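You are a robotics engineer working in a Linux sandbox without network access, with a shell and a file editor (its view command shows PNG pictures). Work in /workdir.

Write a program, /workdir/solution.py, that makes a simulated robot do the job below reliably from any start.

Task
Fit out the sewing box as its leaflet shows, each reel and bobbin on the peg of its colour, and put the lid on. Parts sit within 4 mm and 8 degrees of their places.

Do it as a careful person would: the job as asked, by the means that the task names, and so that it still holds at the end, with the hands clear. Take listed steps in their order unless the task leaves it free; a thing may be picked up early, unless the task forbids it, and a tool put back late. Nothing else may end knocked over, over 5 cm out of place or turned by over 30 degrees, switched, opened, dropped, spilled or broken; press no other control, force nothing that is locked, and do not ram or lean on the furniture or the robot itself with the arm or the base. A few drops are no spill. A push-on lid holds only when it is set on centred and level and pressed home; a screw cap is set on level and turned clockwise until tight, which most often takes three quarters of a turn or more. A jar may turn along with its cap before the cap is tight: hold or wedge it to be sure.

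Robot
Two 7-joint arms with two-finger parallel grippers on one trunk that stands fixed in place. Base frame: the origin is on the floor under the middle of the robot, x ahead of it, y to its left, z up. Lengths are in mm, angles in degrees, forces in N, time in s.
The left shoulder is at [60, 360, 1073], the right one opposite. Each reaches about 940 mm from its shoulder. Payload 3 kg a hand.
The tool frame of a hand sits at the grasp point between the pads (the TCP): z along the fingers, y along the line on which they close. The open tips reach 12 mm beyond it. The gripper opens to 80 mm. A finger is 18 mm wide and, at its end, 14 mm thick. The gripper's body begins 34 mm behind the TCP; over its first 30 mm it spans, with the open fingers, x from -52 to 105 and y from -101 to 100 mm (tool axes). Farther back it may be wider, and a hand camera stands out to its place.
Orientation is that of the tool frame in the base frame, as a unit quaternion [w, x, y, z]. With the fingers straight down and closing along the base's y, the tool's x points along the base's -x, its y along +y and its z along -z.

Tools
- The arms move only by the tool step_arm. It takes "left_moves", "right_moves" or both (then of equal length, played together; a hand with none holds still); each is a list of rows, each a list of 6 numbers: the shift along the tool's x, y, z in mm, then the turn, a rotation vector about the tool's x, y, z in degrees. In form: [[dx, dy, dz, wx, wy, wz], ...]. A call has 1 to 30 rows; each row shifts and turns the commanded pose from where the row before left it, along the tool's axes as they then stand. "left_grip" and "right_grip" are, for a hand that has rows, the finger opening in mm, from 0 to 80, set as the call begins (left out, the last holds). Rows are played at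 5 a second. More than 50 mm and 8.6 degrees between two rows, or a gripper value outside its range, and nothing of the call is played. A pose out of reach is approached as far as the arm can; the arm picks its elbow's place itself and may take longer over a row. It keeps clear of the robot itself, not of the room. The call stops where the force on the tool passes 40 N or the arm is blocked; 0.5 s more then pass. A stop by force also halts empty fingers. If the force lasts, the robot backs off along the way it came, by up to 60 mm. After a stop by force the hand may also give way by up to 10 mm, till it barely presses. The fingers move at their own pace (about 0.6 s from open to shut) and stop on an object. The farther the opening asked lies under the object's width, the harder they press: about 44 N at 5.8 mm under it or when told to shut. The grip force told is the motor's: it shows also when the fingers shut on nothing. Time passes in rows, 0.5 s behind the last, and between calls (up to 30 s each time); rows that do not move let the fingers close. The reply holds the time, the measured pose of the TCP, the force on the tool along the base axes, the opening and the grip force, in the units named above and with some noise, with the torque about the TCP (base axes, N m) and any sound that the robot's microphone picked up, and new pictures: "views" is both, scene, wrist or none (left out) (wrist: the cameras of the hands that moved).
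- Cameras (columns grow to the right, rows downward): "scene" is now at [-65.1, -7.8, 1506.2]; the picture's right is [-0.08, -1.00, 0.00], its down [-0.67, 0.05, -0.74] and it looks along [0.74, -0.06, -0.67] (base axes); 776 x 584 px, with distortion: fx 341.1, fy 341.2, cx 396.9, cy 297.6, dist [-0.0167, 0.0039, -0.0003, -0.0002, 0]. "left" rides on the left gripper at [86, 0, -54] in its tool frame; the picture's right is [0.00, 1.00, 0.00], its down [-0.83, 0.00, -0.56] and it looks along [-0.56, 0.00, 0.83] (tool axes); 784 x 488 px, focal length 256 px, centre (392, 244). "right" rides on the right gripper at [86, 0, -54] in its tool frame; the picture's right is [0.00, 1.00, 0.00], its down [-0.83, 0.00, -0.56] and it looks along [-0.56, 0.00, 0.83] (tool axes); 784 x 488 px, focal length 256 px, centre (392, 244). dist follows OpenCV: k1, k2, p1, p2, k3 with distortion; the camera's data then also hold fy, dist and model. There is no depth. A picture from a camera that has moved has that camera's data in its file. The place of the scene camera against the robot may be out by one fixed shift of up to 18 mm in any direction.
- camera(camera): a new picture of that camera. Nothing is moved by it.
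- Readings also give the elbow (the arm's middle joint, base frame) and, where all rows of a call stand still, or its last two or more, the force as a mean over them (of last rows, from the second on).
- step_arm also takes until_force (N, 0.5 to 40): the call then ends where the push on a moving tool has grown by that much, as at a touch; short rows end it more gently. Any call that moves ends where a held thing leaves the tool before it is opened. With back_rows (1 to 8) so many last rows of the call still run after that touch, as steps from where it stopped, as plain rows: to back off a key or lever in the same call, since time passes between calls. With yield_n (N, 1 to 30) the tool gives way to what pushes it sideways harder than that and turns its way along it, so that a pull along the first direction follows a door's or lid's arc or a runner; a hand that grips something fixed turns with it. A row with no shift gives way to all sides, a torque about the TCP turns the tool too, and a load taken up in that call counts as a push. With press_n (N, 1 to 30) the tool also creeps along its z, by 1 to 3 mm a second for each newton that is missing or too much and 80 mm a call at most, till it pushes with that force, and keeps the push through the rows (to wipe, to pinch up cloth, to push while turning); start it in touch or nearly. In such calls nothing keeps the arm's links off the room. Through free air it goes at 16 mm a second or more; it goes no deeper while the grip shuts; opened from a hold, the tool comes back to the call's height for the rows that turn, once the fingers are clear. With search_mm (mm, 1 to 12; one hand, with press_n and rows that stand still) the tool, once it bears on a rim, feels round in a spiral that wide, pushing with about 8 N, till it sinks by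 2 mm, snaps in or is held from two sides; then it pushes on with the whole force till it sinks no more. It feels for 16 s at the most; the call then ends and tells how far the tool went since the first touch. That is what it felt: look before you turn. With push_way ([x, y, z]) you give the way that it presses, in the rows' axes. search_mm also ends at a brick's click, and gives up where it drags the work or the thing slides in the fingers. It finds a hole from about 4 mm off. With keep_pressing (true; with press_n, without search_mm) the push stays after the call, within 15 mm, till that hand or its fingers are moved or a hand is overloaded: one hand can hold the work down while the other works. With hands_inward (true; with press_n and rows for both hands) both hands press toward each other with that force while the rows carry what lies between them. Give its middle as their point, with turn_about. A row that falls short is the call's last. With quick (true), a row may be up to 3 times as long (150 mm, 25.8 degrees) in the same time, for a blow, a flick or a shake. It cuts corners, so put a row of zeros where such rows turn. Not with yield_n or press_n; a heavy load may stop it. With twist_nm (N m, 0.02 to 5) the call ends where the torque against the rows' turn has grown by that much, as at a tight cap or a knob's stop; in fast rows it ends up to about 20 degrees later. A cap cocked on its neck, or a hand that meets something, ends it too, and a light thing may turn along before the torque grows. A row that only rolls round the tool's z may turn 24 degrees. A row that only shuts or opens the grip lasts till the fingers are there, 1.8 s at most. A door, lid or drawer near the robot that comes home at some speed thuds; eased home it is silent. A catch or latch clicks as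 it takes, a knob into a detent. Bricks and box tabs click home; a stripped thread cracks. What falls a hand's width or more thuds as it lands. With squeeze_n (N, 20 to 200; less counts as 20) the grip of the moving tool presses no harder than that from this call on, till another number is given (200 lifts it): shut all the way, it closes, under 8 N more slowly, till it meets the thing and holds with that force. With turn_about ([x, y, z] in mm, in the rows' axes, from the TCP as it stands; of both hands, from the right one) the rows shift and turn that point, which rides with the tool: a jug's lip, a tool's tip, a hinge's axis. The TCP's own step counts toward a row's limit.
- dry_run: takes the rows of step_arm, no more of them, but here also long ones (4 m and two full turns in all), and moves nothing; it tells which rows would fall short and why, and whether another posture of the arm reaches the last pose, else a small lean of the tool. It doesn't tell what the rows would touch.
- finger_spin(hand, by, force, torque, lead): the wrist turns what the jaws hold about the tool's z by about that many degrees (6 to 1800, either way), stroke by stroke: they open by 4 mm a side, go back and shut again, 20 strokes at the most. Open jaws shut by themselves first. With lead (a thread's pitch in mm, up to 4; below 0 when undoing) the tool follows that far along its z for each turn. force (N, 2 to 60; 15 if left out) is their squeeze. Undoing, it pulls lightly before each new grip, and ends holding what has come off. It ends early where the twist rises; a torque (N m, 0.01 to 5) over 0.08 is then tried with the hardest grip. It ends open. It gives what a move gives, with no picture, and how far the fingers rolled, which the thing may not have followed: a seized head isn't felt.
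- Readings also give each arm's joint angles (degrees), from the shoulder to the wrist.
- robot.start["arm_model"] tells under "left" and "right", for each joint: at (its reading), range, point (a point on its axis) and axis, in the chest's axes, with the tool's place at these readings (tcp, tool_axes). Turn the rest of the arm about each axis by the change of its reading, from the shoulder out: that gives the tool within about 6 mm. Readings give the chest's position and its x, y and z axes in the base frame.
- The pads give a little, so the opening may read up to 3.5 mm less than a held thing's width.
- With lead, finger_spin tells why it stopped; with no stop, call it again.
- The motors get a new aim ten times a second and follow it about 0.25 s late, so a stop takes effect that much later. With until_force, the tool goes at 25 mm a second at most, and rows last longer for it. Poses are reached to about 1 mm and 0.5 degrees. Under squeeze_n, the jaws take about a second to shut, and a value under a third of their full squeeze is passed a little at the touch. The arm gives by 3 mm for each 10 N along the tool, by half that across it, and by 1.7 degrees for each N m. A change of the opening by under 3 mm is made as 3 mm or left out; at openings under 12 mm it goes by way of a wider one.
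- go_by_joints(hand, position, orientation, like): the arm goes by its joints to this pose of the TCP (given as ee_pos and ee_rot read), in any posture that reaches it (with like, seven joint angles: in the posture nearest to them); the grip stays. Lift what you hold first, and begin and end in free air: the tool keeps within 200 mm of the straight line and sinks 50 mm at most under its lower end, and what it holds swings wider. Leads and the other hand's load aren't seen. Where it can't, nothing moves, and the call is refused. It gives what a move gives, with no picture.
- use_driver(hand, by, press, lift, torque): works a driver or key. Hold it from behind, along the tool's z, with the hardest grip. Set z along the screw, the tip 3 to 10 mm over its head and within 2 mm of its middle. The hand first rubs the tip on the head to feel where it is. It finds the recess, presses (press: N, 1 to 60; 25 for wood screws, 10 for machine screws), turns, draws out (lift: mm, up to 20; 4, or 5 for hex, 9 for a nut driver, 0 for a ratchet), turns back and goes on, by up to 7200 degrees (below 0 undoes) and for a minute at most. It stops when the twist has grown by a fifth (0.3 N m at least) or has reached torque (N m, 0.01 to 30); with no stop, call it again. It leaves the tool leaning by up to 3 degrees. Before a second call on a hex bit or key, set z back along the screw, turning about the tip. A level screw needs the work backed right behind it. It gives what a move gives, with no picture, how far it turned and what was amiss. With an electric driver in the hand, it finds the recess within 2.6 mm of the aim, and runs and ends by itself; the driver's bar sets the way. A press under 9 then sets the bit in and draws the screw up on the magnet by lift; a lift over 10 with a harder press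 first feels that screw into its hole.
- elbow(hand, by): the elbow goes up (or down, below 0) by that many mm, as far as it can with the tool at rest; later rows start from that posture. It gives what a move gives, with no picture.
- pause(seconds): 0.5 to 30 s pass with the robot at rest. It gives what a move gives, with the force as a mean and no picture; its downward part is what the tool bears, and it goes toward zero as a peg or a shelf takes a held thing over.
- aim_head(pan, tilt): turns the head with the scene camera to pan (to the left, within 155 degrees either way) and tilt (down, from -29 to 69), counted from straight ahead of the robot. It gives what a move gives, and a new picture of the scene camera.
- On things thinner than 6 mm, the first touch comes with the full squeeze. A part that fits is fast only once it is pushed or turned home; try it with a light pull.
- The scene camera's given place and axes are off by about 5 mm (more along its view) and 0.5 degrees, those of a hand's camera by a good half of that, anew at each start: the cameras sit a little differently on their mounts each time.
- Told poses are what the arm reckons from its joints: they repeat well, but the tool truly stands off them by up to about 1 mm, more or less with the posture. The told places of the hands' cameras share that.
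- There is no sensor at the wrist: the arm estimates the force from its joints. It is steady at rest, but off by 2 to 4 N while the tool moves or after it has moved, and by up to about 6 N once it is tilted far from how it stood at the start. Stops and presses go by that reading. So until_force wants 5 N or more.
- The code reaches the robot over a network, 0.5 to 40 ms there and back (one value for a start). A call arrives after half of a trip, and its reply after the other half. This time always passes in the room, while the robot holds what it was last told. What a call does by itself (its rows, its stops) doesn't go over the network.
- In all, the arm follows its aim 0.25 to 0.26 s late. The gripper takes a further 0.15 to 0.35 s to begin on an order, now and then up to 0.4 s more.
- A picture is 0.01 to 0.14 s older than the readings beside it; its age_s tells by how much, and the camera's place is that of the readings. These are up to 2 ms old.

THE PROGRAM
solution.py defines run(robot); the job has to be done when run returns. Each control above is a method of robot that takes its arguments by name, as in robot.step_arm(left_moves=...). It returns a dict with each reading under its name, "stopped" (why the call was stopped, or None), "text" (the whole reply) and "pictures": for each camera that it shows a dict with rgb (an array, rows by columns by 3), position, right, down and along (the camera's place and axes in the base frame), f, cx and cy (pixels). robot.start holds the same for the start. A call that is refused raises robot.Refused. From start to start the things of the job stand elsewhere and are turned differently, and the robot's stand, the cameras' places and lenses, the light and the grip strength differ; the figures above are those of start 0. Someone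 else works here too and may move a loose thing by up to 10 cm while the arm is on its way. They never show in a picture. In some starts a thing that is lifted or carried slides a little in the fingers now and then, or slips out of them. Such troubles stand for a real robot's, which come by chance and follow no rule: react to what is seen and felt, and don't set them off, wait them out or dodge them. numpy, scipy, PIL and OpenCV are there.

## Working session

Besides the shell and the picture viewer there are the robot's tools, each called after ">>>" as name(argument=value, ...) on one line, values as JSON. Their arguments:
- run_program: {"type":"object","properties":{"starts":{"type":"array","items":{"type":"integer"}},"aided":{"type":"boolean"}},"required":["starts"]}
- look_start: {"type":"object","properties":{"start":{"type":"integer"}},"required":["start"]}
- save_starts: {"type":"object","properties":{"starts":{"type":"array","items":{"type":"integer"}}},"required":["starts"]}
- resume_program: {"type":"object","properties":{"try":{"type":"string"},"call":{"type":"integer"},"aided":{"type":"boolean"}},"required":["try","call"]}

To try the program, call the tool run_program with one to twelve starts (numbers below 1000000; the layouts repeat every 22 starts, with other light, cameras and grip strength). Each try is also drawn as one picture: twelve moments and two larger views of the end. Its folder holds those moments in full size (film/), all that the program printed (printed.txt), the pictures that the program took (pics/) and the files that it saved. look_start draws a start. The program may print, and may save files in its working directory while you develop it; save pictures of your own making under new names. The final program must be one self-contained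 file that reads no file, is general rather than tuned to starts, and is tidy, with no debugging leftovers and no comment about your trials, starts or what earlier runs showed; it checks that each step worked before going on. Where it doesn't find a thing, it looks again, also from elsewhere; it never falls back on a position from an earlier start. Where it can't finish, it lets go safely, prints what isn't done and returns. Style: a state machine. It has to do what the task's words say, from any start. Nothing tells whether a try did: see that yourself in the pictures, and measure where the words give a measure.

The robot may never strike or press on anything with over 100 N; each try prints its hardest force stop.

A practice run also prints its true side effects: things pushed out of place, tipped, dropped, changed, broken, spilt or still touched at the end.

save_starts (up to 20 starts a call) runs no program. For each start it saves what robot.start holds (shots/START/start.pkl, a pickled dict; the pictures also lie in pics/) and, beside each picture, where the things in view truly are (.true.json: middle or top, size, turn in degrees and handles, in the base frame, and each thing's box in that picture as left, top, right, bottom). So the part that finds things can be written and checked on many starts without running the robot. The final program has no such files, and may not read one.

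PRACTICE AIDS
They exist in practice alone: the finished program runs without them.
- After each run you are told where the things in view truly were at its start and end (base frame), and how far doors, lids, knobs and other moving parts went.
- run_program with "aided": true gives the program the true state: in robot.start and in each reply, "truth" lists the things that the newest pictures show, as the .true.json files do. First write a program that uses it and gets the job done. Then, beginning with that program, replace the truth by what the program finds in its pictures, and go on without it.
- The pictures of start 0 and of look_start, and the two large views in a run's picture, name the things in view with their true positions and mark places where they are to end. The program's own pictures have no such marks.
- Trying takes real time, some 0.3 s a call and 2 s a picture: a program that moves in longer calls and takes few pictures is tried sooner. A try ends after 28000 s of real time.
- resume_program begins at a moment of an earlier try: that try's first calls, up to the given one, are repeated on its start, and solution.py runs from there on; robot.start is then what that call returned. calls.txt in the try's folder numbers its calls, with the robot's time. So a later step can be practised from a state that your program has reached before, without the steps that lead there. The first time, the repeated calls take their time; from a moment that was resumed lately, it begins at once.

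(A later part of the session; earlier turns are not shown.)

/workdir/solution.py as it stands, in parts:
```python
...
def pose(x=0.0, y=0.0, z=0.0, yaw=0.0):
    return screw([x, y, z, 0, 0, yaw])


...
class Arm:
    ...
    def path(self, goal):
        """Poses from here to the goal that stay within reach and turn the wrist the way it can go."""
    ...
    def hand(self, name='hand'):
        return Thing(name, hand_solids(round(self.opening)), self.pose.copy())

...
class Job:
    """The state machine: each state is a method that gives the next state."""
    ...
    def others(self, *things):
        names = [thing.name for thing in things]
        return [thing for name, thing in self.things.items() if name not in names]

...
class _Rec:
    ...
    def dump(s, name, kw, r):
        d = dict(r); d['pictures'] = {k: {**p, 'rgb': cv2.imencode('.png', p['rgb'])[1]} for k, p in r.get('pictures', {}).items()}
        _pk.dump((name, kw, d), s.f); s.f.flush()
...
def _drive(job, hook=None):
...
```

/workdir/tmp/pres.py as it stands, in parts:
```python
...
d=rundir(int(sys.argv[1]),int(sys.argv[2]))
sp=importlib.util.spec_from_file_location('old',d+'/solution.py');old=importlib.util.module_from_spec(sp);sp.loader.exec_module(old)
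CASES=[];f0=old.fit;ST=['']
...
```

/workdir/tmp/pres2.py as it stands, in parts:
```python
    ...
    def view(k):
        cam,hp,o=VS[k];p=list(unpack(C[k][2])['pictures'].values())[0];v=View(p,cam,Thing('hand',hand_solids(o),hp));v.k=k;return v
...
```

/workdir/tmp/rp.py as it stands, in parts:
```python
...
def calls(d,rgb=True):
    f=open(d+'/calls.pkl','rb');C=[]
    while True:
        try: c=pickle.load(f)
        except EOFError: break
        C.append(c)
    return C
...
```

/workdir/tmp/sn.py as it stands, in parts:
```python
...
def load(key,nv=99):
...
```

```bash
cd /workdir; cat src/p4_finding.py; cat tmp/rp.py; cat tmp/d3.py; cat tmp/ev.sh; grep -l SLIDE runs/0{17,18,19,20,21,22}_*/log.txt | xargs grep -H SLIDE | sed 's/runs.//; s/.log.txt//' | head -60
```

```text
# ---------------------------------------------------------------- finding things

CELL, CORNER, CELLS = 2.5, np.array([440.0, -640.0]), (256, 500)


def hue_and_saturation(rgb):
    a, b = (2 * rgb[..., 0] - rgb[..., 1] - rgb[..., 2]) / 6 ** 0.5, (rgb[..., 1] - rgb[..., 2]) / 2 ** 0.5
    return np.degrees(np.arctan2(b, a)), np.hypot(a, b) / (rgb.mean(-1) + 0.02)


def likeness(view, stuff):
    """For each pixel, how well its colour suits the stuff."""
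    if stuff not in view.memo:
        if 'hue' not in view.memo:
            view.memo['hue'] = hue_and_saturation(cv2.GaussianBlur(view.image, (0, 0), 0.7))
        hue, saturation = view.memo['hue']
        own_hue, own_saturation = map(float, hue_and_saturation(np.array(STUFF[stuff])))
        misfit = ((wrap(hue - own_hue) / (5 + 1.5 / own_saturation)) ** 2
                  + (np.log(saturation / own_saturation + 1e-3) / 0.4) ** 2)
        view.memo[stuff] = (255 * np.exp(-0.5 * misfit)).astype(np.uint8)
    return view.memo[stuff]


def unhidden(view):
    """The pixels that the hand leaves free."""
    if 'free' not in view.memo:
        free = np.full(view.size[::-1], 255, np.uint8)
        for solid in view.hand.solids:
            if solid.stuff != 'body':
                corners = view.project(apply(view.hand.pose, solid.corners))
                cv2.fillConvexPoly(free, cv2.convexHull(corners.astype(np.int32)), 0)
        free[-20:] = 0
        view.memo['free'] = cv2.erode(free, np.ones((5, 5)))
    return view.memo['free']


def on_plane(view, image, height):
    """A picture of the view as it falls on the level plane at this height, and how far each cell is from the eye."""
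    lens = np.array([[view.focal, 0, view.middle[0]], [0, view.focal, view.middle[1]], [0, 0, 1]])
    plane = inverse(view.camera)[:3] @ [[0, CELL, CORNER[0]], [CELL, 0, CORNER[1]], [0, 0, height], [0, 0, 1]]
    row, column = (np.arange(cells, dtype=np.float32) for cells in CELLS)
    x, y, depth = (a * column + b * row[:, None] + c for a, b, c in plane.tolist())
    image = cv2.warpPerspective(image, lens @ plane, CELLS[::-1], flags=cv2.WARP_INVERSE_MAP + cv2.INTER_LINEAR)
    return image, np.where(depth > 20, np.sqrt(x * x + y * y + depth * depth), np.inf)


def plan_view(views, stuff, height):
    """A map of the level plane at this height: how much the views agree that the stuff is there."""
    total, weights = np.zeros((2, *CELLS), np.float32)
    for view in views:
        image, distance = on_plane(view, cv2.merge([likeness(view, stuff), unhidden(view)]), height)
        weight = (image[..., 1] == 255) / (distance ** 2 + 200.0 ** 2)
        total += weight * image[..., 0]
        weights += weight
    return total / np.maximum(weights, 1e-12) / 255


def stencils(thing, rest):
    """Level cuts through the larger solids of a standing thing: their stuff, their height, and their shape
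    less its surround."""
    size = int(max(norm(apply(rest, solid.corners)[:, :2]).max() for solid in thing.solids) / CELL) + 8
    grid = np.mgrid[-size:size + 1, -size:size + 1].transpose(1, 2, 0) * CELL + 0.01
    layers = {}
    for solid in thing.solids:
        heights = apply(rest, solid.corners)[:, 2]
        for share in (0.2, 0.8) if np.ptp(heights) > 9 else (0.8,):
            level = heights.min() + share * np.ptp(heights)
            cut = solid.distance(apply(inverse(rest), np.dstack([grid, np.full(grid.shape[:2], level)]))) < 0
            if solid.stuff in thing.marks and cut.sum() * CELL ** 2 > 100:
                key = (solid.stuff, round(level / 3) * 3)
                layers[key] = layers.get(key, False) | cut
    for (stuff, level), mask in layers.items():
        mask = mask.astype(np.uint8)
        ring = cv2.dilate(mask, np.ones((9, 9))) - cv2.dilate(mask, np.ones((3, 3)))
        yield stuff, level, (mask / mask.sum() - ring / ring.sum()).astype(np.float32)


def guesses(thing, views, rest):
    """The poses where the colours suit the thing as it stands on a level surface, the best first."""
    yaws = [0] if thing.round else np.arange(0, 360 if thing.sided else 180, min(600 / thing.size.max(), 15))
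    best, best_yaw = np.full(CELLS, -1.0, np.float32), np.zeros(CELLS)
    layers = [(plan_view(views, stuff, level), stencil) for stuff, level, stencil in stencils(thing, rest)]
    for yaw in yaws:
        score = 0
        for plan, stencil in layers:
            middle = (len(stencil) - 1) / 2
            stencil = cv2.warpAffine(stencil, cv2.getRotationMatrix2D((middle, middle), float(yaw), 1), stencil.shape)
            score += cv2.filter2D(plan, -1, stencil, borderType=cv2.BORDER_CONSTANT) / len(layers)
        best_yaw[score > best] = yaw
        best = np.maximum(best, score)
    peaks = np.argwhere((best == cv2.dilate(best, np.ones((9, 9)))) & (best > 0.08))
    peaks = peaks[np.argsort(-best[tuple(peaks.T)])[:30]]
    return [pose(*(CORNER + CELL * peak), 0, best_yaw[tuple(peak)]) @ rest for peak in peaks]


def gap(points, things):
    """The least distance from the points to the things' solids; below 0 inside them."""
    least = np.inf
    for thing in things:
        local = apply(inverse(thing.pose), points)
        for solid in thing.solids:
            near = local[norm(local - solid.centre) < solid.radius + min(max(least, 0), 40)]
            if len(near):
                least = min(least, solid.distance(near).min())
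    return least


def overlaps(thing, others):
    core = np.array([solid.centre + 0.5 * (corner - solid.centre) for solid in thing.solids for corner in solid.corners])
    return gap(apply(thing.pose, core), [other for other in others if other is not thing]) < 0.5


def nearest_views(views, point, count=4):
    def free(view):
        pixel = view.project(point)
        return view.shows(pixel, 8) and unhidden(view)[int(pixel[1]), int(pixel[0])]
    return sorted(filter(free, views), key=lambda view: norm(view.camera[:3, 3] - point))[:count]


def right_way_round(thing, views, others, axes):
    """Of the thing's pose and those after half a turn about these axes, the one that the views bear out."""
    best = thing
    for axis in axes:
        rival = thing.at(thing.flipped(axis))
        fit(rival, views, others, rival.leeway(True) / 3)
        if presence(rival, views, others, [best]) > 0.5:
            best = rival
    return best.pose


def search(thing, views, others, table):
    """Looks in the views for the thing, standing on the table.

    Gives how well it is seen at the best place, from 0 to 1, and its pose there.
    """
    trials = (thing.at(at) for at in guesses(thing, views, thing.rest(0, table)))
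    best = (0.0, thing)
    for count, trial in enumerate(trial for trial in trials if not overlaps(trial, others)):
        if count >= (3 if best[0] > 0.7 else 10):
            break
        near = nearest_views(views, trial.place)
        score = (fit(trial, near, others, trial.freedoms(5)) + presence(trial, near, others)) / 2
        if score > best[0] and not overlaps(trial, others):
            best = (score, trial)
    score, trial = best
    return score, right_way_round(trial, nearest_views(views, trial.place), others, [2] * (not thing.round))


def tab_heading(tape, views):
    """The turn about the tape measure's axis from where its tab is thought to be to where it is seen."""
    turns = np.arange(-180, 180, 2)
    outward = -np.c_[np.cos(np.radians(turns)), np.sin(np.radians(turns)), np.zeros(len(turns))]
    points = apply(tape.pose, 26.5 * outward[:, None] + [(0, 0, z) for z in (8, 10, 12)])
    total, weights = np.zeros(len(turns)), np.full(len(turns), 0.05)
    for view in views:
        pixels, toward = view.project(points), view.camera[:3, 3] - points[:, 1]
        facing = (toward * (outward @ tape.pose[:3, :3].T)).sum(1) / norm(toward)
        weight = np.maximum(facing - 0.3, 0) * (view.colours(pixels, unhidden(view)).min(1) == 255) * view.shows(pixels[:, 1])
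        total += weight * np.clip(1 - hue_and_saturation(view.colours(pixels))[1] / 0.4, 0, 1).mean(1)
        weights += weight
    grey = ndimage.gaussian_filter1d(total / weights, 3, mode='wrap')
    return turns[grey.argmax()] if grey.max() > 0.25 else 0


# ---------------------------------------------------------------- finding a part that has fallen

LAYERS = np.arange(0, 112, 4)       # heights over the table at which a fallen part is looked for


def colourful(stuff):
    return np.ptp(STUFF[stuff]) > 0.1


class Coat:
    """Points spread over the outside of a thing, about its centre, where it shows one of its main colours."""

    def __init__(self, thing):
        points, normals, stuffs = [], [], []
        for solid in thing.solids:
            skin = solid.skin(1.5)
            faces = solid.planes[(skin @ solid.planes[:, :3].T + solid.planes[:, 3]).argmax(1), :3]
            bare = np.min([other.distance(skin + 0.02 * faces) for other in thing.solids], axis=0) > 0
            points += list(skin[bare] - thing.centre)
            normals += list(faces[bare])
            stuffs += [solid.stuff] * bare.sum()
        self.stuffs = [stuff for stuff, count in collections.Counter(stuffs).most_common()
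                       if count > 0.36 * len(stuffs) and colourful(stuff)]
        some = np.random.default_rng(0).choice(np.flatnonzero(np.isin(stuffs, self.stuffs)), 300, replace=False)
        self.points, self.normals = np.array(points)[some], np.array(normals)[some]
        self.kinds = np.array([self.stuffs.index(stuffs[k]) for k in some])

    def match(self, clues, turns, places):
        """How much of what speaks for the thing it covers in each of these poses, less what speaks against it."""
        axes, total = turns.as_matrix().transpose(0, 2, 1), 0
        points, normals = self.points @ axes + places[:, None], self.normals @ axes
        for view, image in clues.items():
            toward = view.camera[:3, 3] - points
            distance, seen = norm(toward), view.colours(view.project(points), image)
            area = np.maximum((toward * normals).sum(-1), 0) / distance * (distance < seen[..., 0] + 2)
            total += (area * seen[:, np.arange(len(self.kinds)), 1 + self.kinds]).mean(1)
        return 4 * total / max(len(clues), 3)


def clues_in(view, stuffs, width, others):
    """For each pixel, how far the eye gets there, and whether it speaks for or against each stuff of a lost thing.

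    A colour says little where known things account for it, and nothing over areas much wider than the thing.
    """
    pixels = np.mgrid[:view.size[1]:2, :view.size[0]:2][::-1].reshape(2, -1).T + 0.5
    known, _, reach = (values.reshape(view.size[::-1] // 2) for values in view.cast(pixels, [view.hand, *others]))
    shown = [(likeness(view, stuff) > 15).astype(np.uint8) for stuff in stuffs]
    (hue, saturation), light, accounted = view.memo['hue'], view.image.sum(-1), False
    for stuff in filter(colourful, set(known.flat)):
        own_hue, own_saturation = hue_and_saturation(np.array(STUFF[stuff]))
        accounted |= (ndimage.maximum_filter(known == stuff, 3).repeat(2, 0).repeat(2, 1) & (abs(wrap(hue - own_hue)) < 20)
                      & (saturation < 1.6 * own_saturation) & (light < 1.8 * sum(STUFF[stuff])))
    holes = cv2.morphologyEx(np.max(shown, axis=0), cv2.MORPH_BLACKHAT, np.ones((11, 11)))
    layers = [np.minimum(reach, 2000).repeat(2, 0).repeat(2, 1) * (unhidden(view) > 0)]
    for own in shown:
        wide = cv2.morphologyEx(cv2.dilate(own, np.ones((5, 5))), cv2.MORPH_OPEN, np.ones((2 * int(width) + 7,) * 2))
        layers.append(np.where(own, np.where(accounted, 0.25, 1) * (1 - wide), holes - 1.0))
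    return np.dstack(layers).astype(np.float32)


def likely_points(clues, table):
    """Points over the table at which the clues of the views agree, and how much they do."""
    total, weights = np.zeros((2, len(LAYERS), *CELLS), np.float32)
    for (view, image), (k, height) in itertools.product(clues.items(), enumerate(table + LAYERS)):
        seen, distance = on_plane(view, image, height)
        weight = (distance < seen[..., 0] + 3) * np.minimum(250 / distance, 1) ** 2
        total[k] += weight * np.minimum(seen[..., 1], 2 * seen[..., 1])
        weights[k] += weight
    volume = ndimage.gaussian_filter(np.maximum(total, 0) / (weights + 1.5), 1)
    cells = np.argwhere(volume > 0.04)
    return np.c_[CORNER + CELL * cells[:, 1:], table + LAYERS[cells[:, 0]]], volume[tuple(cells.T)]


def hunches(thing, coat, clues, points, odds, table):
    """Three unlike poses about these points in which the thing best fits the clues, each with its merit.

    Poses are drawn at random, and the best of them are jolted ever more gently, each keeping what helps it.
    """
    def merits_of(turns, places):
        heights = turns.as_matrix()[:, 2] @ coat.points.T + places[:, 2:] - table
        return coat.match(clues, turns, places) + 0.03 * np.minimum(heights.min(1), 0) - 0.001 * heights.mean(1)

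    dice, drawn, kept, brood = np.random.default_rng(0), 1500, 20, 12
    turns = Rotation.from_euler('yz', np.c_[dice.choice(thing.turns, drawn), dice.uniform(0, 360, drawn)], degrees=True)
    turns = Rotation.from_rotvec(dice.normal(size=(drawn, 3)) * dice.choice([0.02, 0.1, 0.4], (drawn, 1))) * turns
    places = dice.choice(points, drawn, p=odds / odds.sum()) - turns.apply(0.8 * dice.choice(coat.points, drawn))
    best = np.argsort(-merits_of(turns, places))[:kept]
    for scale in np.geomspace(5, 0.8, 20):
        jolts = scale * dice.normal(size=(kept * brood, 6)) * (dice.random((kept * brood, 6)) < 0.5)
        jolts[::brood], parents = 0, best.repeat(brood)
        turns = turns[parents] * Rotation.from_rotvec(2 * jolts[:, 3:] / thing.girths)
        places = places[parents] + jolts[:, :3]
        merits = merits_of(turns, places)
        best = merits.reshape(kept, brood).argmax(1) + brood * np.arange(kept)
    found = []
    for k in best[np.argsort(-merits[best])]:
        trial = thing.at(screw([*places[k], *turns[k].as_rotvec(degrees=True)]) @ pose(*-thing.centre))
        axis = 2 if thing.round else 0
        if all(norm(trial.place - other.place) > 4 or abs(trial.pose[:3, axis] @ other.pose[:3, axis]) < 0.95
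               for _, other in found):
            found.append((merits[k], trial))
    return found[:3]


def borne(thing, others, table):
    """Tells whether the table or one of the others is just under the thing."""
    points = apply(pose(z=-3) @ thing.pose, thing.skin)
    return points[:, 2].min() < table + 2 or gap(points, others) < 1


def hunt(thing, views, others, table):
    """Looks in the views for the thing, lying any way and on anything, most of all near where it was last.

    Gives how well it is seen at the best place, from 0 to 1, and its pose there.
    """
    coat, best = Coat(thing), (0.0, thing.pose)
    clues = {view: clues_in(view, coat.stuffs, np.median(thing.size), others) for view in views}
    points, agreement = likely_points(clues, table)
    odds = (agreement / (100 + norm((points - thing.place)[:, :2]))) ** 2 / (60 + points[:, 2] - table)
    axes = [] if thing.reversible else [1] if thing.round else [0, 1, 2] if thing.name in SLOTS else [2]
    for _ in range(4):
        if best[0] > 0.8 or not odds.any():
            break
        spot = points[odds.argmax()]
        near, about = nearest_views(views, spot, 5), norm((points - spot)[:, :2]) < 30 + 0.2 * thing.size.max()
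        found = hunches(thing, coat, {view: clues[view] for view in near}, points, odds ** 2 * about, table)
        odds = odds * ~about
        for (merit, hunch), level in itertools.product(found, (False, True)):
            trial = thing.at(hunch.levelled() if level else hunch.pose)
            if fit(trial, near, others, trial.leeway(level)) > 0.3:
                trial.pose = right_way_round(trial, near, others, axes)
                score = (fit(trial, near, others, trial.leeway(level) / 2) + presence(trial, near, others)) / 2
                score -= 0.3 * max(0.5 - merit, 0) + 0.02 * (not level) + 0.2 * (not borne(trial, others, table))
                best = max(best, (score, trial.squared()), key=first)
    return best
import sys,pickle,glob,time
sys.path.insert(0,'/workdir/tmp')
import soldev
from soldev import *
from dev import draw,sheet
def calls(d,rgb=True):
    f=open(d+'/calls.pkl','rb');C=[]
    while True:
        try: c=pickle.load(f)
        except EOFError: break
        C.append(c)
    return C
def unpack(r):
    r=dict(r);r['pictures']={k:{**p,'rgb':cv2.imdecode(p['rgb'],1)} for k,p in r['pictures'].items()};return r
class Done(Exception): pass
class Fake:
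    replay=True
    class Refused(Exception): pass
    def __init__(s,d,stop=10**9):
        s.C=calls(d);s.start=unpack(s.C[0][2]);s.n=0;s.stop=stop
    def __getattr__(s,name):
        def call(**kw):
            if s.n+1>=len(s.C) or s.n>=s.stop: raise Done
            s.n+=1;n,k,r=s.C[s.n]
            if n!=name or set(k)!=set(kw): print('DIVERGED at',s.n);raise Done
            soldev._logcall(s.n,name,kw,r)
            return unpack(r)
        return call
def rundir(k,s): return f'/workdir/runs/{k:03d}_start{s}'
def replay(d,stop=10**9,hook=None,verbose=False):
    soldev._LOG[0]=sys.stdout if verbose else None
    job=Job(Fake(d,stop))
    try: soldev._drive(job,hook)
    except Done: pass
    return job
V=soldev._VIEWS
from rp import *
ims=[]
def fs(self,view):
    if view.k==66:
        tool,(sup,before)=self.arm.pose,self.sight
        ims.append(draw(V[61],[self.held_shape.at(V[61].hand.pose@before)],self.others(self.part),half=110))
        ims.append(draw(view,[self.held_shape.at(tool@before)],self.others(self.part),half=110))
        print('unmoved',self.sight_in_hand(view,tool@before,0.05)[0],'free',self.sight_in_hand(view,tool@before,1)[0])
        soldev._fs(self,view)
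        ims.append(draw(view,[self.held_shape.at(tool@self.sight[1])],self.others(self.part),half=110))
    else: soldev._fs(self,view)
Job.follow_slide=fs
replay(rundir(22,64),67)
cv2.imwrite('a.png',np.hstack(ims))
#!/bin/bash
# ev.sh run start [from-pattern [nlines]] : events
grep "STATE \(search\|make_way\|accept\|put_back\|offer\|lay_down\|drag\|retreat\|back_off\)\|plan \|    search .* (0,\? \|    search .* ()\|STAGED\|left the tool\|TRUTH\|FAILED\|OUT_OF\|Error\|SLIDE" /workdir/runs/$1_start$2/log.txt | awk '/STAGED|left the tool/{on=1} on' | awk '/TRUTH/{if(t==$2$3)next; t=$2$3} /STATE/{t=""} {print}' | sed "s/array//; s/  */ /g; s/\[ /[/g; s/ \]/]/g; s/ F \[.*STOP/ /; s/STATE //; s/: the held.*//; s/fall 0.0 //" | awk -v p="${3:-.}" '$0~p{on=1} on' | head -${4:-60} | cut -c1-125
017_start46:    SLIDE [-3.42 -0.11 -5.65 -0.07  5.88 -0.01] 0.67 > 0.70
017_start46:    SLIDE [-0.07  0.04 -3.    0.02  0.22  0.  ] 0.57 > 0.88
017_start46:    SLIDE [ 1.78 -0.02 -1.96 -0.   -6.34 -0.03] 0.77 > 0.69
017_start46:    SLIDE [-2.61  0.28 -0.49  0.07  5.19  0.03] 0.69 > 0.56
017_start47:    SLIDE [-0.18  1.58 -1.11  1.03  0.17  0.24] 0.60 > 0.75
017_start48:    SLIDE [-0.02  0.14 -2.79  0.31 -0.04  0.06] 0.95 > 0.96
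017_start48:    SLIDE [-0.26 -0.04 -6.65 -0.02  0.31  0.  ] 0.91 > 0.74
017_start48:    SLIDE [-1.8   0.07  2.56  0.06  4.23  0.01] 0.97 > 0.92
017_start50:    SLIDE [-0.24  2.69 -9.03  5.77  0.08 -0.09] 0.87 > 0.99
017_start50:    SLIDE [ 0.03  3.09 -2.63  6.71  0.03  0.24] 0.90 > 0.97
017_start50:    SLIDE [ 0.14 -0.02 -1.78 -0.01  0.16  0.  ] 0.85 > 0.88
017_start50:    SLIDE [ 0.05 -0.05 -1.76 -0.04 -0.15  0.  ] 0.42 > 0.73
017_start50:    SLIDE [ 0.03 -0.05 -0.81 -0.01  0.05 -0.  ] 0.84 > 0.68
018_start55:    SLIDE [ 0.17 -0.73 -0.88 -1.07  0.01  0.12] 0.98 > 0.96
018_start55:    SLIDE [ -4.01  -1.21 -13.04   0.02   2.75   0.47] 0.79 > 0.72
018_start57:    SLIDE [-0.37  1.22 -1.58  4.66  0.05  0.28] 0.13 > 0.27
018_start57:    SLIDE [-0.08 -0.36 -0.49 -0.96  0.   -0.52] 0.27 > 0.25
018_start58:    SLIDE [ -0.17  -2.81 -15.66  -5.67  -0.01   0.23] 0.71 > 0.71
021_start59:    SLIDE [-1.71 -4.71  0.44 -5.78  2.46  0.08] 0.77 > 0.74
021_start61:    SLIDE [-0.11  2.66 -3.04  6.48  0.15 -0.01] 0.90 > 0.96
021_start61:    SLIDE [-1.22  0.19  0.89 -0.07  2.11 -0.06] 0.77 > 0.72
022_start63:    SLIDE [ -5.82   0.11 -10.78   0.04  12.64   0.03] 0.85 > 0.52
022_start63:    SLIDE [ 0.16 -0.    0.79  0.07 -0.52 -0.  ] 0.81 > 0.78
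022_start63:    SLIDE [-2.73  0.14 -0.46  0.05  5.94  0.02] 0.68 > 0.51
022_start64:    SLIDE [-0.2   2.83 -0.16  6.25  0.07  0.32] 0.69 > 0.74
022_start64:    SLIDE [-0.12  5.49 -1.04 12.3  -0.05  0.36] 0.74 > 0.54
022_start64:    SLIDE [ 0.27  2.39 -0.78  5.02 -0.1   0.3 ] 0.54 > 0.46
022_start65:    SLIDE [-1.11 -0.06 -3.4  -0.05  1.13  0.  ] 0.92 > 0.89
022_start65:    SLIDE [-2.01  0.03 -2.45  0.    6.36 -0.  ] 0.48 > 0.98
022_start65:    SLIDE [-10.93  -0.06  -0.62   0.    13.35   0.05] 0.59 > 0.52
022_start65:    SLIDE [-1.73 -0.09 -1.73 -0.    6.42  0.  ] 0.77 > 0.75grep: runs/019_*/log.txt: No such file or directory
grep: runs/020_*/log.txt: No such file or directory
```

```bash
cd /workdir; ls runs/ | tr '\n' ' '; echo; ls runs/022_start64 | head -20; ls runs/017_start46 | head; ls tmp/*.py | tr '\n' ' '; ls -d tmp/src_*; python - <<'E'
import pickle
f=open('runs/022_start64/calls.pkl','rb')
for k in range(67):
    c=pickle.load(f)
    if k in (61,66): print([t for t in c[2]['truth'] if 'div' in t['name']])
E
```

```text
002_start1 004_start0 005_start0 006_start0 007_start0 008_start0 008_start1 008_start10 008_start2 008_start3 008_start4 008_start5 008_start6 008_start7 008_start8 008_start9 009_start11 009_start12 009_start13 009_start14 009_start15 009_start16 009_start17 009_start18 009_start19 009_start20 009_start21 010_start24 010_start25 010_start26 010_start27 010_start28 010_start29 010_start30 010_start31 010_start32 010_start33 010_start34 010_start35 011_start8 012_start24 012_start26 012_start27 012_start28 012_start31 012_start37 013_start0 014_start0 015_start24 015_start26 015_start27 015_start28 016_start25 016_start31 016_start37 016_start38 016_start39 016_start40 016_start41 016_start42 016_start43 016_start44 016_start45 016_start51 017_start46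 017_start47 017_start48 017_start49 017_start50 017_start52 018_start53 018_start54 018_start55 018_start56 018_start57 018_start58 019_start55 020_start55 021_start59 021_start60 021_start61 021_start62 022_start63 022_start64 022_start65 
calls.pkl
calls.txt
film
film.png
log.txt
pics
printed.txt
solution.py
calls.pkl
calls.txt
film
film.png
log.txt
pics
printed.txt
solution.py
tmp/ba.py tmp/ba2.py tmp/cal.py tmp/chain.py tmp/cl.py tmp/col.py tmp/coll.py tmp/crop.py tmp/d1.py tmp/d2.py tmp/d3.py tmp/det.py tmp/det2.py tmp/dev.py tmp/devtail.py tmp/e1.py tmp/e2.py tmp/e3.py tmp/ed.py tmp/geo.py tmp/geom.py tmp/hand.py tmp/ik.py tmp/init22.py tmp/ins.py tmp/ins2.py tmp/ins3.py tmp/j.py tmp/j2.py tmp/leaf.py tmp/leafall.py tmp/m.py tmp/meas.py tmp/mem.py tmp/memrp.py tmp/nf.py tmp/nf2.py tmp/nv.py tmp/ov.py tmp/ov2.py tmp/plansim.py tmp/pres.py tmp/pres2.py tmp/probe_lib.py tmp/raw.py tmp/raw2.py tmp/reach.py tmp/res.py tmp/rp.py tmp/sheet.py tmp/show.py tmp/sl.py tmp/sl2.py tmp/sl3.py tmp/slides.py tmp/sn.py tmp/snap.py tmp/sol.py tmp/soldev.py tmp/soldev_new.py tmp/sq.py tmp/sv.py tmp/synth.py tmp/t.py tmp/t2.py tmp/t3.py tmp/t4.py tmp/t5.py tmp/t6.py tmp/t7.py tmp/top.py tmp/tq.py tmp/trk.py tmp/v.py tmp/src_v1
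tmp/src_v2
tmp/src_v3
tmp/src_v4
tmp/src_v5_mid
tmp/src_v6
[{'name': 'long divider', 'centre': [806.0, -9.0, 759.0], 'size': [225.0, 5.0, 22.0], 'yaw': -90.0, 'tilt': 0, 'foot_top_z': [748.0, 770.0]}, {'name': 'short divider', 'centre': [602.0, 246.0, 755.0], 'size': [88.0, 5.0, 22.0], 'yaw': -66.0, 'tilt': 0, 'foot_top_z': [744.0, 766.0]}, {'name': 'short divider', 'centre': [633.0, 260.0, 755.0], 'size': [88.0, 5.0, 22.0], 'yaw': -66.0, 'tilt': 1, 'foot_top_z': [744.0, 766.0]}]
[{'name': 'long divider', 'centre': [806.0, -9.0, 759.0], 'size': [225.0, 5.0, 22.0], 'yaw': -90.0, 'tilt': 0, 'foot_top_z': [748.0, 770.0]}, {'name': 'short divider', 'centre': [602.0, 246.0, 755.0], 'size': [88.0, 5.0, 22.0], 'yaw': -66.0, 'tilt': 0, 'foot_top_z': [744.0, 766.0]}, {'name': 'short divider', 'centre': [773.0, 28.0, 827.0], 'size': [88.0, 5.0, 22.0], 'yaw': 0.0, 'tilt': 1, 'foot_top_z': [815.0, 838.0]}]
```

```bash
cd /workdir/tmp; mkdir -p sd; for r in 016_start38 017_start46 018_start55 021_start59 022_start63; do echo $r; grep -n "def follow_slide\|def sight_in_hand\|def _drive\|self.sight = \|self.sight =" ../runs/$r/solution.py | cut -c1-150; done
cat > sdrec.py <<'E'
import sys,pickle,importlib.util,numpy as np,cv2,os
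d=sys.argv[1]; name=os.path.basename(d)
spec=importlib.util.spec_from_file_location('S',d+'/solution.py');S=importlib.util.module_from_spec(spec);sys.modules['S']=S;spec.loader.exec_module(S)
class Done(Exception): pass
def unpack(r):
    r=dict(r);r['pictures']={k:{**p,'rgb':cv2.imdecode(p['rgb'],1)} for k,p in r['pictures'].items()};return r
class Fake:
    replay=False
    class Refused(Exception): pass
    def __init__(s,d):
        s.f=open(d+'/calls.pkl','rb');s.start=unpack(pickle.load(s.f)[2]);s.n=0;s.armed=0;s.dice=np.random.default_rng(0);s.last=None
    def __getattr__(s,name):
        def call(**kw):
            try: n,k,r=pickle.load(s.f)
            except Exception: raise Done
            s.n+=1
            if n!=name or set(k)!=set(kw): print('DIVERGED at',s.n);raise Done
            s.last=r
            return unpack(r)
        return call
R=Fake(d);OUT=[];G={}
def pack(job,view):
    return dict(k=R.n,pic=R.last['pictures'][job.arm.side],camera=view.camera,hand=view.hand.pose,opening=job.arm.opening,tool=job.arm.pose.copy(),others={t.name:t.pose.copy() for t in job.others(job.part)},truth=R.last.get('truth'))
sih=S.Job.sight_in_hand;fs=S.Job.follow_slide;IN=[0]
def sih2(self,view,*a,**k):
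    r=sih(self,view,*a,**k)
    if not IN[0]:
        G.clear();G.update(pack(self,view),sight=r,name=self.part.name,solids=[(s.corners,s.stuff) for s in self.held_shape.solids],later=[],run=name);OUT.append(dict(G));OUT[-1]['later']=G['later']
    return r
def fs2(self,view):
    IN[0]=1;b=self.sight;fs(self,view);IN[0]=0
    G['later'].append(dict(pack(self,view),before=b,after=self.sight))
S.Job.sight_in_hand=sih2;S.Job.follow_slide=fs2
try: S._drive(S.Job(R),getattr(S,'_stage',None) if getattr(S,'_CFG',None) else None)
except Done: pass
except Exception as e: print('ERR',repr(e))
pickle.dump(OUT,open('sd/'+name+'.pkl','wb'));print(name,R.n,len(OUT),sum(len(o['later']) for o in OUT))
E
ls -d ../runs/0{17,18,21}_* ../runs/022_start64 | OMP_NUM_THREADS=1 timeout 560 xargs -P2 -n1 python sdrec.py
```

```text
016_start38
1149:    def sight_in_hand(self, view, slide):
1159:    def follow_slide(self, view):
1458:def _drive(job, hook=None):
017_start46
1026:        self.hold = self.sight = self.held_shape = self.offered = None
1253:    def sight_in_hand(self, view, start, scale=1.0):
1262:    def follow_slide(self, view):
1272:                self.hold, self.sight = self.hold @ before @ inverse(best[1]), best
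1401:        self.hold, self.sight = inverse(part.pose) @ arm.pose, self.sight_in_hand(view, part.pose)
1616:def _drive(job, hook=None):
018_start55
1053:        self.hold = self.sight = self.held_shape = self.offered = None
1324:    def sight_in_hand(self, view, start, scale=1.0):
1333:    def follow_slide(self, view):
1343:                self.hold, self.sight = self.hold @ before @ inverse(best[1]), best
1474:        self.hold, self.sight = inverse(part.pose) @ arm.pose, self.sight_in_hand(view, part.pose)
1701:def _drive(job, hook=None):
021_start59
1067:        self.hold = self.sight = self.held_shape = self.offered = None
1338:    def sight_in_hand(self, view, start, scale=1.0):
1347:    def follow_slide(self, view):
1357:                self.hold, self.sight = self.hold @ before @ inverse(best[1]), best
1488:        self.hold, self.sight = inverse(part.pose) @ arm.pose, self.sight_in_hand(view, part.pose)
1715:def _drive(job, hook=None):
022_start63
1279:        self.hold = self.sight = self.held_shape = self.offered = None
1554:    def sight_in_hand(self, view, start, scale=1.0):
1563:    def follow_slide(self, view):
1573:                self.hold, self.sight = self.hold @ before @ inverse(best[1]), best
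1706:        self.hold, self.sight = inverse(part.pose) @ arm.pose, self.sight_in_hand(view, part.pose)
1947:def _drive(job, hook=None):
017_start46 489 19 42
017_start47 503 19 46
017_start48 516 19 48
017_start49 394 16 31
017_start50 514 20 46
017_start52 449 18 38
Stopped, no grip takes the long divider to its place. Not done: long divider, first short divider, second short divider, rack, red reel, yellow reel, green reel, blue reel, red bobbin, yellow bobbin, green bobbin, blue bobbin, needle case, thimble, pincushion, tape measure, button tin, lid.
018_start53 50 1 0
Stopped, no grip takes the long divider to its place. Not done: long divider, first short divider, second short divider, rack, red reel, yellow reel, green reel, blue reel, red bobbin, yellow bobbin, green bobbin, blue bobbin, needle case, thimble, pincushion, tape measure, button tin, lid.
018_start54 50 1 0
Stopped, no grip takes the long divider to its place. Not done: long divider, first short divider, second short divider, rack, red reel, yellow reel, green reel, blue reel, red bobbin, yellow bobbin, green bobbin, blue bobbin, needle case, thimble, pincushion, tape measure, button tin, lid.
018_start56 48 1 0
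DIVERGED at 192
018_start55 192 5 8
DIVERGED at 192
018_start57 192 7 10
Stopped, no grip takes the long divider to its place. Not done: long divider, first short divider, second short divider, rack, red reel, yellow reel, green reel, blue reel, red bobbin, yellow bobbin, green bobbin, blue bobbin, needle case, thimble, pincushion, tape measure, button tin, lid.
018_start58 95 2 4
021_start59 476 14 22
021_start60 727 26 28
021_start61 688 24 36
```

```bash
cd /workdir/tmp; ls sd; (ls -d ../runs/021_start62 ../runs/022_start64 ../runs/022_start63 ../runs/022_start65 | OMP_NUM_THREADS=1 xargs -P2 -n1 python sdrec.py > sdrec.txt 2>&1 &) ; cd /workdir; sed -i 's/\\|    search .\* ()/\\|    search .* ()\\|    hunt/' tmp/ev.sh; tmp/ev.sh 022 63 . 200 | grep -v "^ plan left\|^ plan right" | cut -c1-110 | head -130
```

```text
017_start46.pkl
017_start47.pkl
017_start48.pkl
017_start49.pkl
017_start50.pkl
017_start52.pkl
018_start53.pkl
018_start54.pkl
018_start55.pkl
018_start56.pkl
018_start57.pkl
018_start58.pkl
021_start59.pkl
021_start60.pkl
021_start61.pkl
 #132 r 20 t259 [735.9, -217.7, 838.9]  STAGED
 TRUTH cotton reel [882.0, -164.0, 752.0] -11.0 tilt 90
back_off red reel
search_again red reel
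 search needle case () (([716.1, -249.2, 740.6]), 0, 0) 0.32 0s
 hunt needle case 3 [719.6 -257. 748.6] -114 lean 92 0.93 2s
 search red reel () (([888.3, -161.2, 740.8]), 0, 0) 0.46 0s
 hunt red reel 3 [882.2 -163.7 753.] -101 lean 90 0.90 2s
 search red reel () (([884.6, -169.5, 740.8]), 0, 0) 0.55 0s
 hunt red reel 5 [881.5 -163.9 753.4] -100 lean 90 0.92 3s
make_way red reel
 TRUTH cotton reel [882.0, -163.0, 752.0] -11.0 tilt 90
search_again red reel
 search red reel () (([627.1, 32.4, 740.8]), 0, 0) 0.52 0s
 hunt red reel 3 [633. 32.1 752.9] 0 lean 90 0.94 2s
 search red reel () (([627.1, 29.1, 740.8]), 0, 0) 0.46 0s
 hunt red reel 5 [632.4 31.9 753.2] -1 lean 90 0.93 2s
make_way red reel
 TRUTH cotton reel [633.0, 32.0, 768.0] -90.0 tilt 90
search_again red reel
 search red reel () (([632.3, 27.9, 740.8]), 0, 0) 0.97 0s
 TRUTH cotton reel [633.0, 28.0, 758.0] -153.0 tilt 1
accept red reel
 #247 l 15 t484 [694.8, -85.3, 818.4]  STAGED
 TRUTH cotton reel [696.0, -89.0, 794.0] 100.0 tilt 1
retreat yellow reel
 TRUTH cotton reel [696.0, -89.0, 844.0] 100.0 tilt 1
put_back yellow reel
 TRUTH cotton reel [696.0, -89.0, 858.0] 100.0 tilt 1
 SLIDE [-5.82 0.11 -10.78 0.04 12.64 0.03] 0.85 > 0.52
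accept yellow reel
 #311 r 20 t598 [801.3, -329.4, 804.6]  STAGED
back_off green reel
search_again green reel
 search green reel () (([801.1, -325. , 740.8]), 0, 0) 0.92 0s
accept green reel
 #350 r 13 t672 [725.8, -156.3, 820.0]  STAGED
back_off blue reel
search_again blue reel
 search blue reel () (([729.5, -152.2, 740.8]), 0, 0) 0.74 0s
 hunt blue reel 3 [729.7 -152.1 758.2] -176 lean 0 0.68 3s
 search blue reel () (([729.2, -152.3, 740.8]), 0, 0) 0.79 0s
 hunt blue reel 5 [729.3 -152.4 758.4] 103 lean 0 0.73 5s
 TRUTH cotton reel [809.0, -73.0, 872.0] 44.0 tilt 1
accept blue reel
 #403 l 21 t787 [763.4, -5.6, 849.6]  STAGED
back_off red bobbin
search_again red bobbin
 search red bobbin () (([763.3, -5.8, 834.2]), -62, 0) 0.00 0s
 hunt red bobbin 3 [759.4 -11.7 754.1] -166 lean 0 0.96 2s
search_again red bobbin
accept red bobbin
 #451 r 22 t885 [732.9, -88.2, 836.0]  STAGED
back_off yellow bobbin
search_again yellow bobbin
 search yellow bobbin () (([850. , 60. , 740.7]), 0, 0) 0.36 0s
 hunt yellow bobbin 3 [735.4 -83.2 754.5] 173 lean 0 0.91 2s
make_way yellow bobbin
accept yellow bobbin
 #516 r 16 t1006 [779.0, -62.0, 857.2]  STAGED
 TRUTH plastic bobbin [794.0, -56.0, 773.0] -42.0 tilt 108
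back_off green bobbin
search_again green bobbin
 search green bobbin () (([778.8, -62.8, 841.2]), 68, 0) 0.00 0s
 hunt green bobbin 3 [794.8 -54.6 776.8] -153 lean 90 0.66 4s
 search green bobbin () (([800.1, -51.9, 776.8]), -153, 90) 0.00 0s
 hunt green bobbin 5 [794.9 -54.8 776.4] 44 lean 57 0.57 5s
 search green bobbin () (([778.8, -62.8, 841.2]), 68, 0) 0.00 0s
 hunt green bobbin 8 [796.4 -53.8 774.1] -45 lean 90 0.54 5s
 search green bobbin () (([792.1, -49.5, 774.1]), -45, 90) 0.00 0s
 hunt green bobbin 5 [794.8 -54.5 776.5] 50 lean 62 0.53 5s
 search green bobbin () (([778.8, -62.8, 841.2]), 68, 0) 0.00 0s
 hunt green bobbin 8 [795.2 -53.4 773.5] 142 lean 90 0.54 24s
 search green bobbin () (([799.9, -57.1, 773.5]), 142, 90) 0.00 0s
 hunt green bobbin 5 [794.9 -55. 775.9] 39 lean 60 0.58 5s
FAILED green bobbin not found: green bobbin
make_way blue bobbin
FAILED blue bobbin no grip takes the blue bobbin to its place
make_way needle case
 SLIDE [0.16 -0. 0.79 0.07 -0.52 -0.] 0.81 > 0.78
search_again needle case
 search needle case () (([634.4, 33.3, 740.6]), 0, 0) 0.77 0s
 hunt needle case 3 [634.2 33.4 768.8] -101 lean 0 0.75 2s
 search needle case () (([634. , 33.3, 740.6]), 0, 0) 0.86 0s
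 #642 r 16 t1341 [714.0, -29.0, 894.9]  STAGED
back_off needle case
search_again needle case
 search needle case () (([713.9, -28.7, 852.7]), 80, 0) 0.00 0s
 hunt needle case 3 [717.3 -31.4 777.6] -18 lean 0 0.71 2s
 search needle case () (([717.3, -31.4, 749.7]), -18, 0) 0.00 0s
 hunt needle case 5 [716.9 -31.6 777.2] -67 lean 0 0.72 3s
accept needle case
 #697 r 23 t1447 [794.1, -225.4, 794.7]  STAGED
back_off thimble
search_again thimble
 search thimble () (([765.2, -308. , 740.7]), 0, 0) 0.97 0s
accept thimble
 #736 r 25 t1521 [836.0, -192.0, 832.7]  STAGED
back_off pincushion
search_again pincushion
 search pincushion () (([835.2, -185.9, 740.6]), 0, 0) 0.90 0s
 SLIDE [-2.73 0.14 -0.46 0.05 5.94 0.02] 0.68 > 0.51
 TRUTH felt pincushion [737.0, 69.0, 796.0] -121.0 tilt 6
accept pincushion
 #776 r 14 t1599 [777.2, -165.1, 854.5]  STAGED
back_off tape measure
search_again tape measure
 search tape measure () (([781.6, -170.2, 740.6]), 0, 0) 0.81 0s
 search tape measure () (([781.4, -170.2, 740.6]), 0, 0) 0.81 0s
 TRUTH round tape measure [736.0, -8.0, 778.0] -91.0 tilt 1
accept tape measure
 #827 r 14 t1693 [851.2, -148.3, 856.7]  STAGED
back_off button tin
search_again button tin
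 search button tin () (([878.1, -163.2, 740.6]), 0, 0) 0.57 0s
 hunt button tin 3 [865.7 -159.5 767.4] -44 lean 90 0.90 2s
 search button tin () (([864.7, -161.3, 740.6]), 0, 0) 0.54 0s
 hunt button tin 5 [866.3 -159.7 767.2] -43 lean 83 0.83 3s
make_way button tin
search_again button tin
 search button tin () (([604.4, 47.5, 740.6]), 0, 0) 0.94 0s
accept button tin
 #908 l 18 t1860 [771.1, 28.7, 938.0]  STAGED
back_off lid
search_again lid
 search lid () (([963.8, 131.1, 740.1]), -145, 0) 0.33 3s
 hunt lid 3 [791.5 33.4 809.] -176 lean 12 0.77 15s
 search lid () (([979. , 85.4, 738.3]), -86, 0) 0.50 4s
 hunt lid 5 [793.7 33.6 796.3] -176 lean 6 0.46 13s
 search lid () (([533.1, 505.3, 740.6]), 94, 0) 0.53 3s
```

```bash
cd /workdir; L=runs/022_start63/log.txt; awk '/#642 /{on=1} on' $L | grep -v "^    search\|^    hunt" | sed 's/  */ /g' | awk '/STATE accept needle/{print; exit} {print}' | tail -32 | cut -c1-170; echo ....; tmp/ev.sh 022 63 '#908' 200 | cut -c1-130 | tail -22; tail -3 $L | cut -c1-300; cat runs/022_start63/printed.txt | tail -5
```

```text
 fit needle case [670] sup 0.71 at [716.83 -31.68 748.88] d [-0.02 -0.06 -0. ] [-0. 0. 0.]
 fit needle case [670] sup 0.73 at [716.89 -31.66 748.89] d [0.06 0.01 0.01] [ 0.04 -0.11 -0. ]
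STATE carry needle case
 #671 r 5 t1401 [717.3, -31.6, 804.7] F [0.5, 0.2, -1.3] o 15.1 
 #672 r 3 t1402 [716.6, -31.7, 829.8] F [1.3, 1.3, -1.2] o 15.1 
 #673 r 21 t1407 [808.3, -104.5, 878.4] F [0.7, 0.2, 0.8] o 15.1 
 #674 r 3 {'until_force': 12} t1409 [807.8, -104.3, 844.3] F [0.4, 0.2, -0.9] o 15.1 
STATE align needle case
 #675 r 2 {'until_force': 10} t1410 [807.8, -104.3, 844.3] F [0.5, 0.4, -1.0] o 15.1 
 #676 r 1 {'views': 'wrist'} t1411 [807.9, -104.3, 844.3] F [0.5, 0.4, -0.8] o 15.1 
 fit rack [676] sup 0.59 at [807.85 -8.61 748.61] d [-0.98 -0.18 -0.01] [0. 0. 0.12]
 fit rack [676] sup 0.61 at [807.82 -8.66 748.63] d [-1.02 -0.23 0. ] [0. 0. 0.17]
 presence rack 0.65
 #677 r 5 {'until_force': 10} t1413 [808.0, -104.2, 811.1] F [0.9, -1.3, -0.6] o 15.1 
 #678 r 1 {'views': 'wrist'} t1414 [808.0, -104.2, 811.3] F [1.0, -1.2, -0.5] o 15.1 
 fit rack [676, 678] sup 0.56 at [807.88 -8.45 748.58] d [ 0.03 0.16 -0.04] [0. 0. 0.]
 fit rack [676, 678] sup 0.56 at [807.86 -8.18 748.44] d [ 0.01 0.43 -0.19] [0. 0. 0.06]
 presence rack 0.60
STATE insert needle case
 #679 r 2 t1416 [807.1, -104.1, 806.7] F [1.5, -0.4, 0.4] o 15.1 
 #680 r 11 {'until_force': 8} t1418 [807.8, -104.0, 794.0] F [1.3, -0.2, 1.9] o 15.1 
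 #681 r 2 {'until_force': 8} t1419 [807.3, -104.2, 794.0] F [1.6, -0.1, 1.6] o 15.1 
STATE release needle case
 #682 r 6 {'right_grip': 26.0} t1421 [807.3, -104.1, 793.0] F [0.8, 0.6, 0.3] o 26.2 
 #683 r 7 t1423 [807.2, -103.3, 822.5] F [0.2, -0.8, -1.5] o 26.2 
 #684 r 3 {'right_grip': 80.0} t1424 [807.7, -102.9, 867.1] F [0.3, -0.3, 0.0] o 79.9 
STATE check needle case
 #685 r 1 {'views': 'wrist'} t1425 [807.7, -102.9, 867.0] F [0.4, -0.2, 0.1] o 79.9 
 fit rack [685] sup 0.66 at [807.47 -8.58 748.62] d [-0.4 -0.12 0. ] [0. 0. 0.03]
 presence rack 0.64
 fit needle case [685] sup 0.67 at [ 806.84 -104.52 753.04] d [-0.34 0.05 0.42] [-0.03 -0.1 -0. ]
STATE accept needle case
....
 #908 l 18 t1860 [771.1, 28.7, 938.0]  STAGED
back_off lid
search_again lid
 search lid () (([963.8, 131.1, 740.1]), -145, 0) 0.33 3s
 hunt lid 3 [791.5 33.4 809.] -176 lean 12 0.77 15s
 search lid () (([979. , 85.4, 738.3]), -86, 0) 0.50 4s
 hunt lid 5 [793.7 33.6 796.3] -176 lean 6 0.46 13s
 search lid () (([533.1, 505.3, 740.6]), 94, 0) 0.53 3s
 hunt lid 8 [791.5 33.5 809.2] 4 lean 13 0.80 18s
 search lid () (([451.4, -272.3, 740.6]), 5, 0) 0.53 3s
 hunt lid 5 [792. 34.3 810.] -176 lean 8 0.43 11s
 search lid () (([456.8, -163.2, 740.6]), 0, 0) 0.63 3s
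 hunt lid 8 [791.6 33.8 808.9] 4 lean 13 0.75 15s
 search lid () (([453.5, -274.3, 740.6]), 5, 0) 0.55 3s
 hunt lid 5 [791.6 33.4 808.9] 4 lean 12 0.61 12s
FAILED lid not found: lid
  #989 r 30 {'right_grip': 80.0} t2134 [660.5, -390.8, 1015.8] F [0.9, -0.8, -1.2] o 79.9  
  #990 r 4 {'right_grip': 80.0} t2135 [650.1, -430.5, 1019.5] F [0.8, -1.3, -0.5] o 79.9  
END 15 {'red reel': 4, ('red reel', 'red reel'): 2, 'yellow reel': 2, 'green reel': 2, 'blue reel': 2, 'red bobbin': 2, 'yellow bobbin': 3, 'needle case': 3, 'thimble': 2, 'pincushion': 2, 'tape measure': 2, 'button tin': 3}
```

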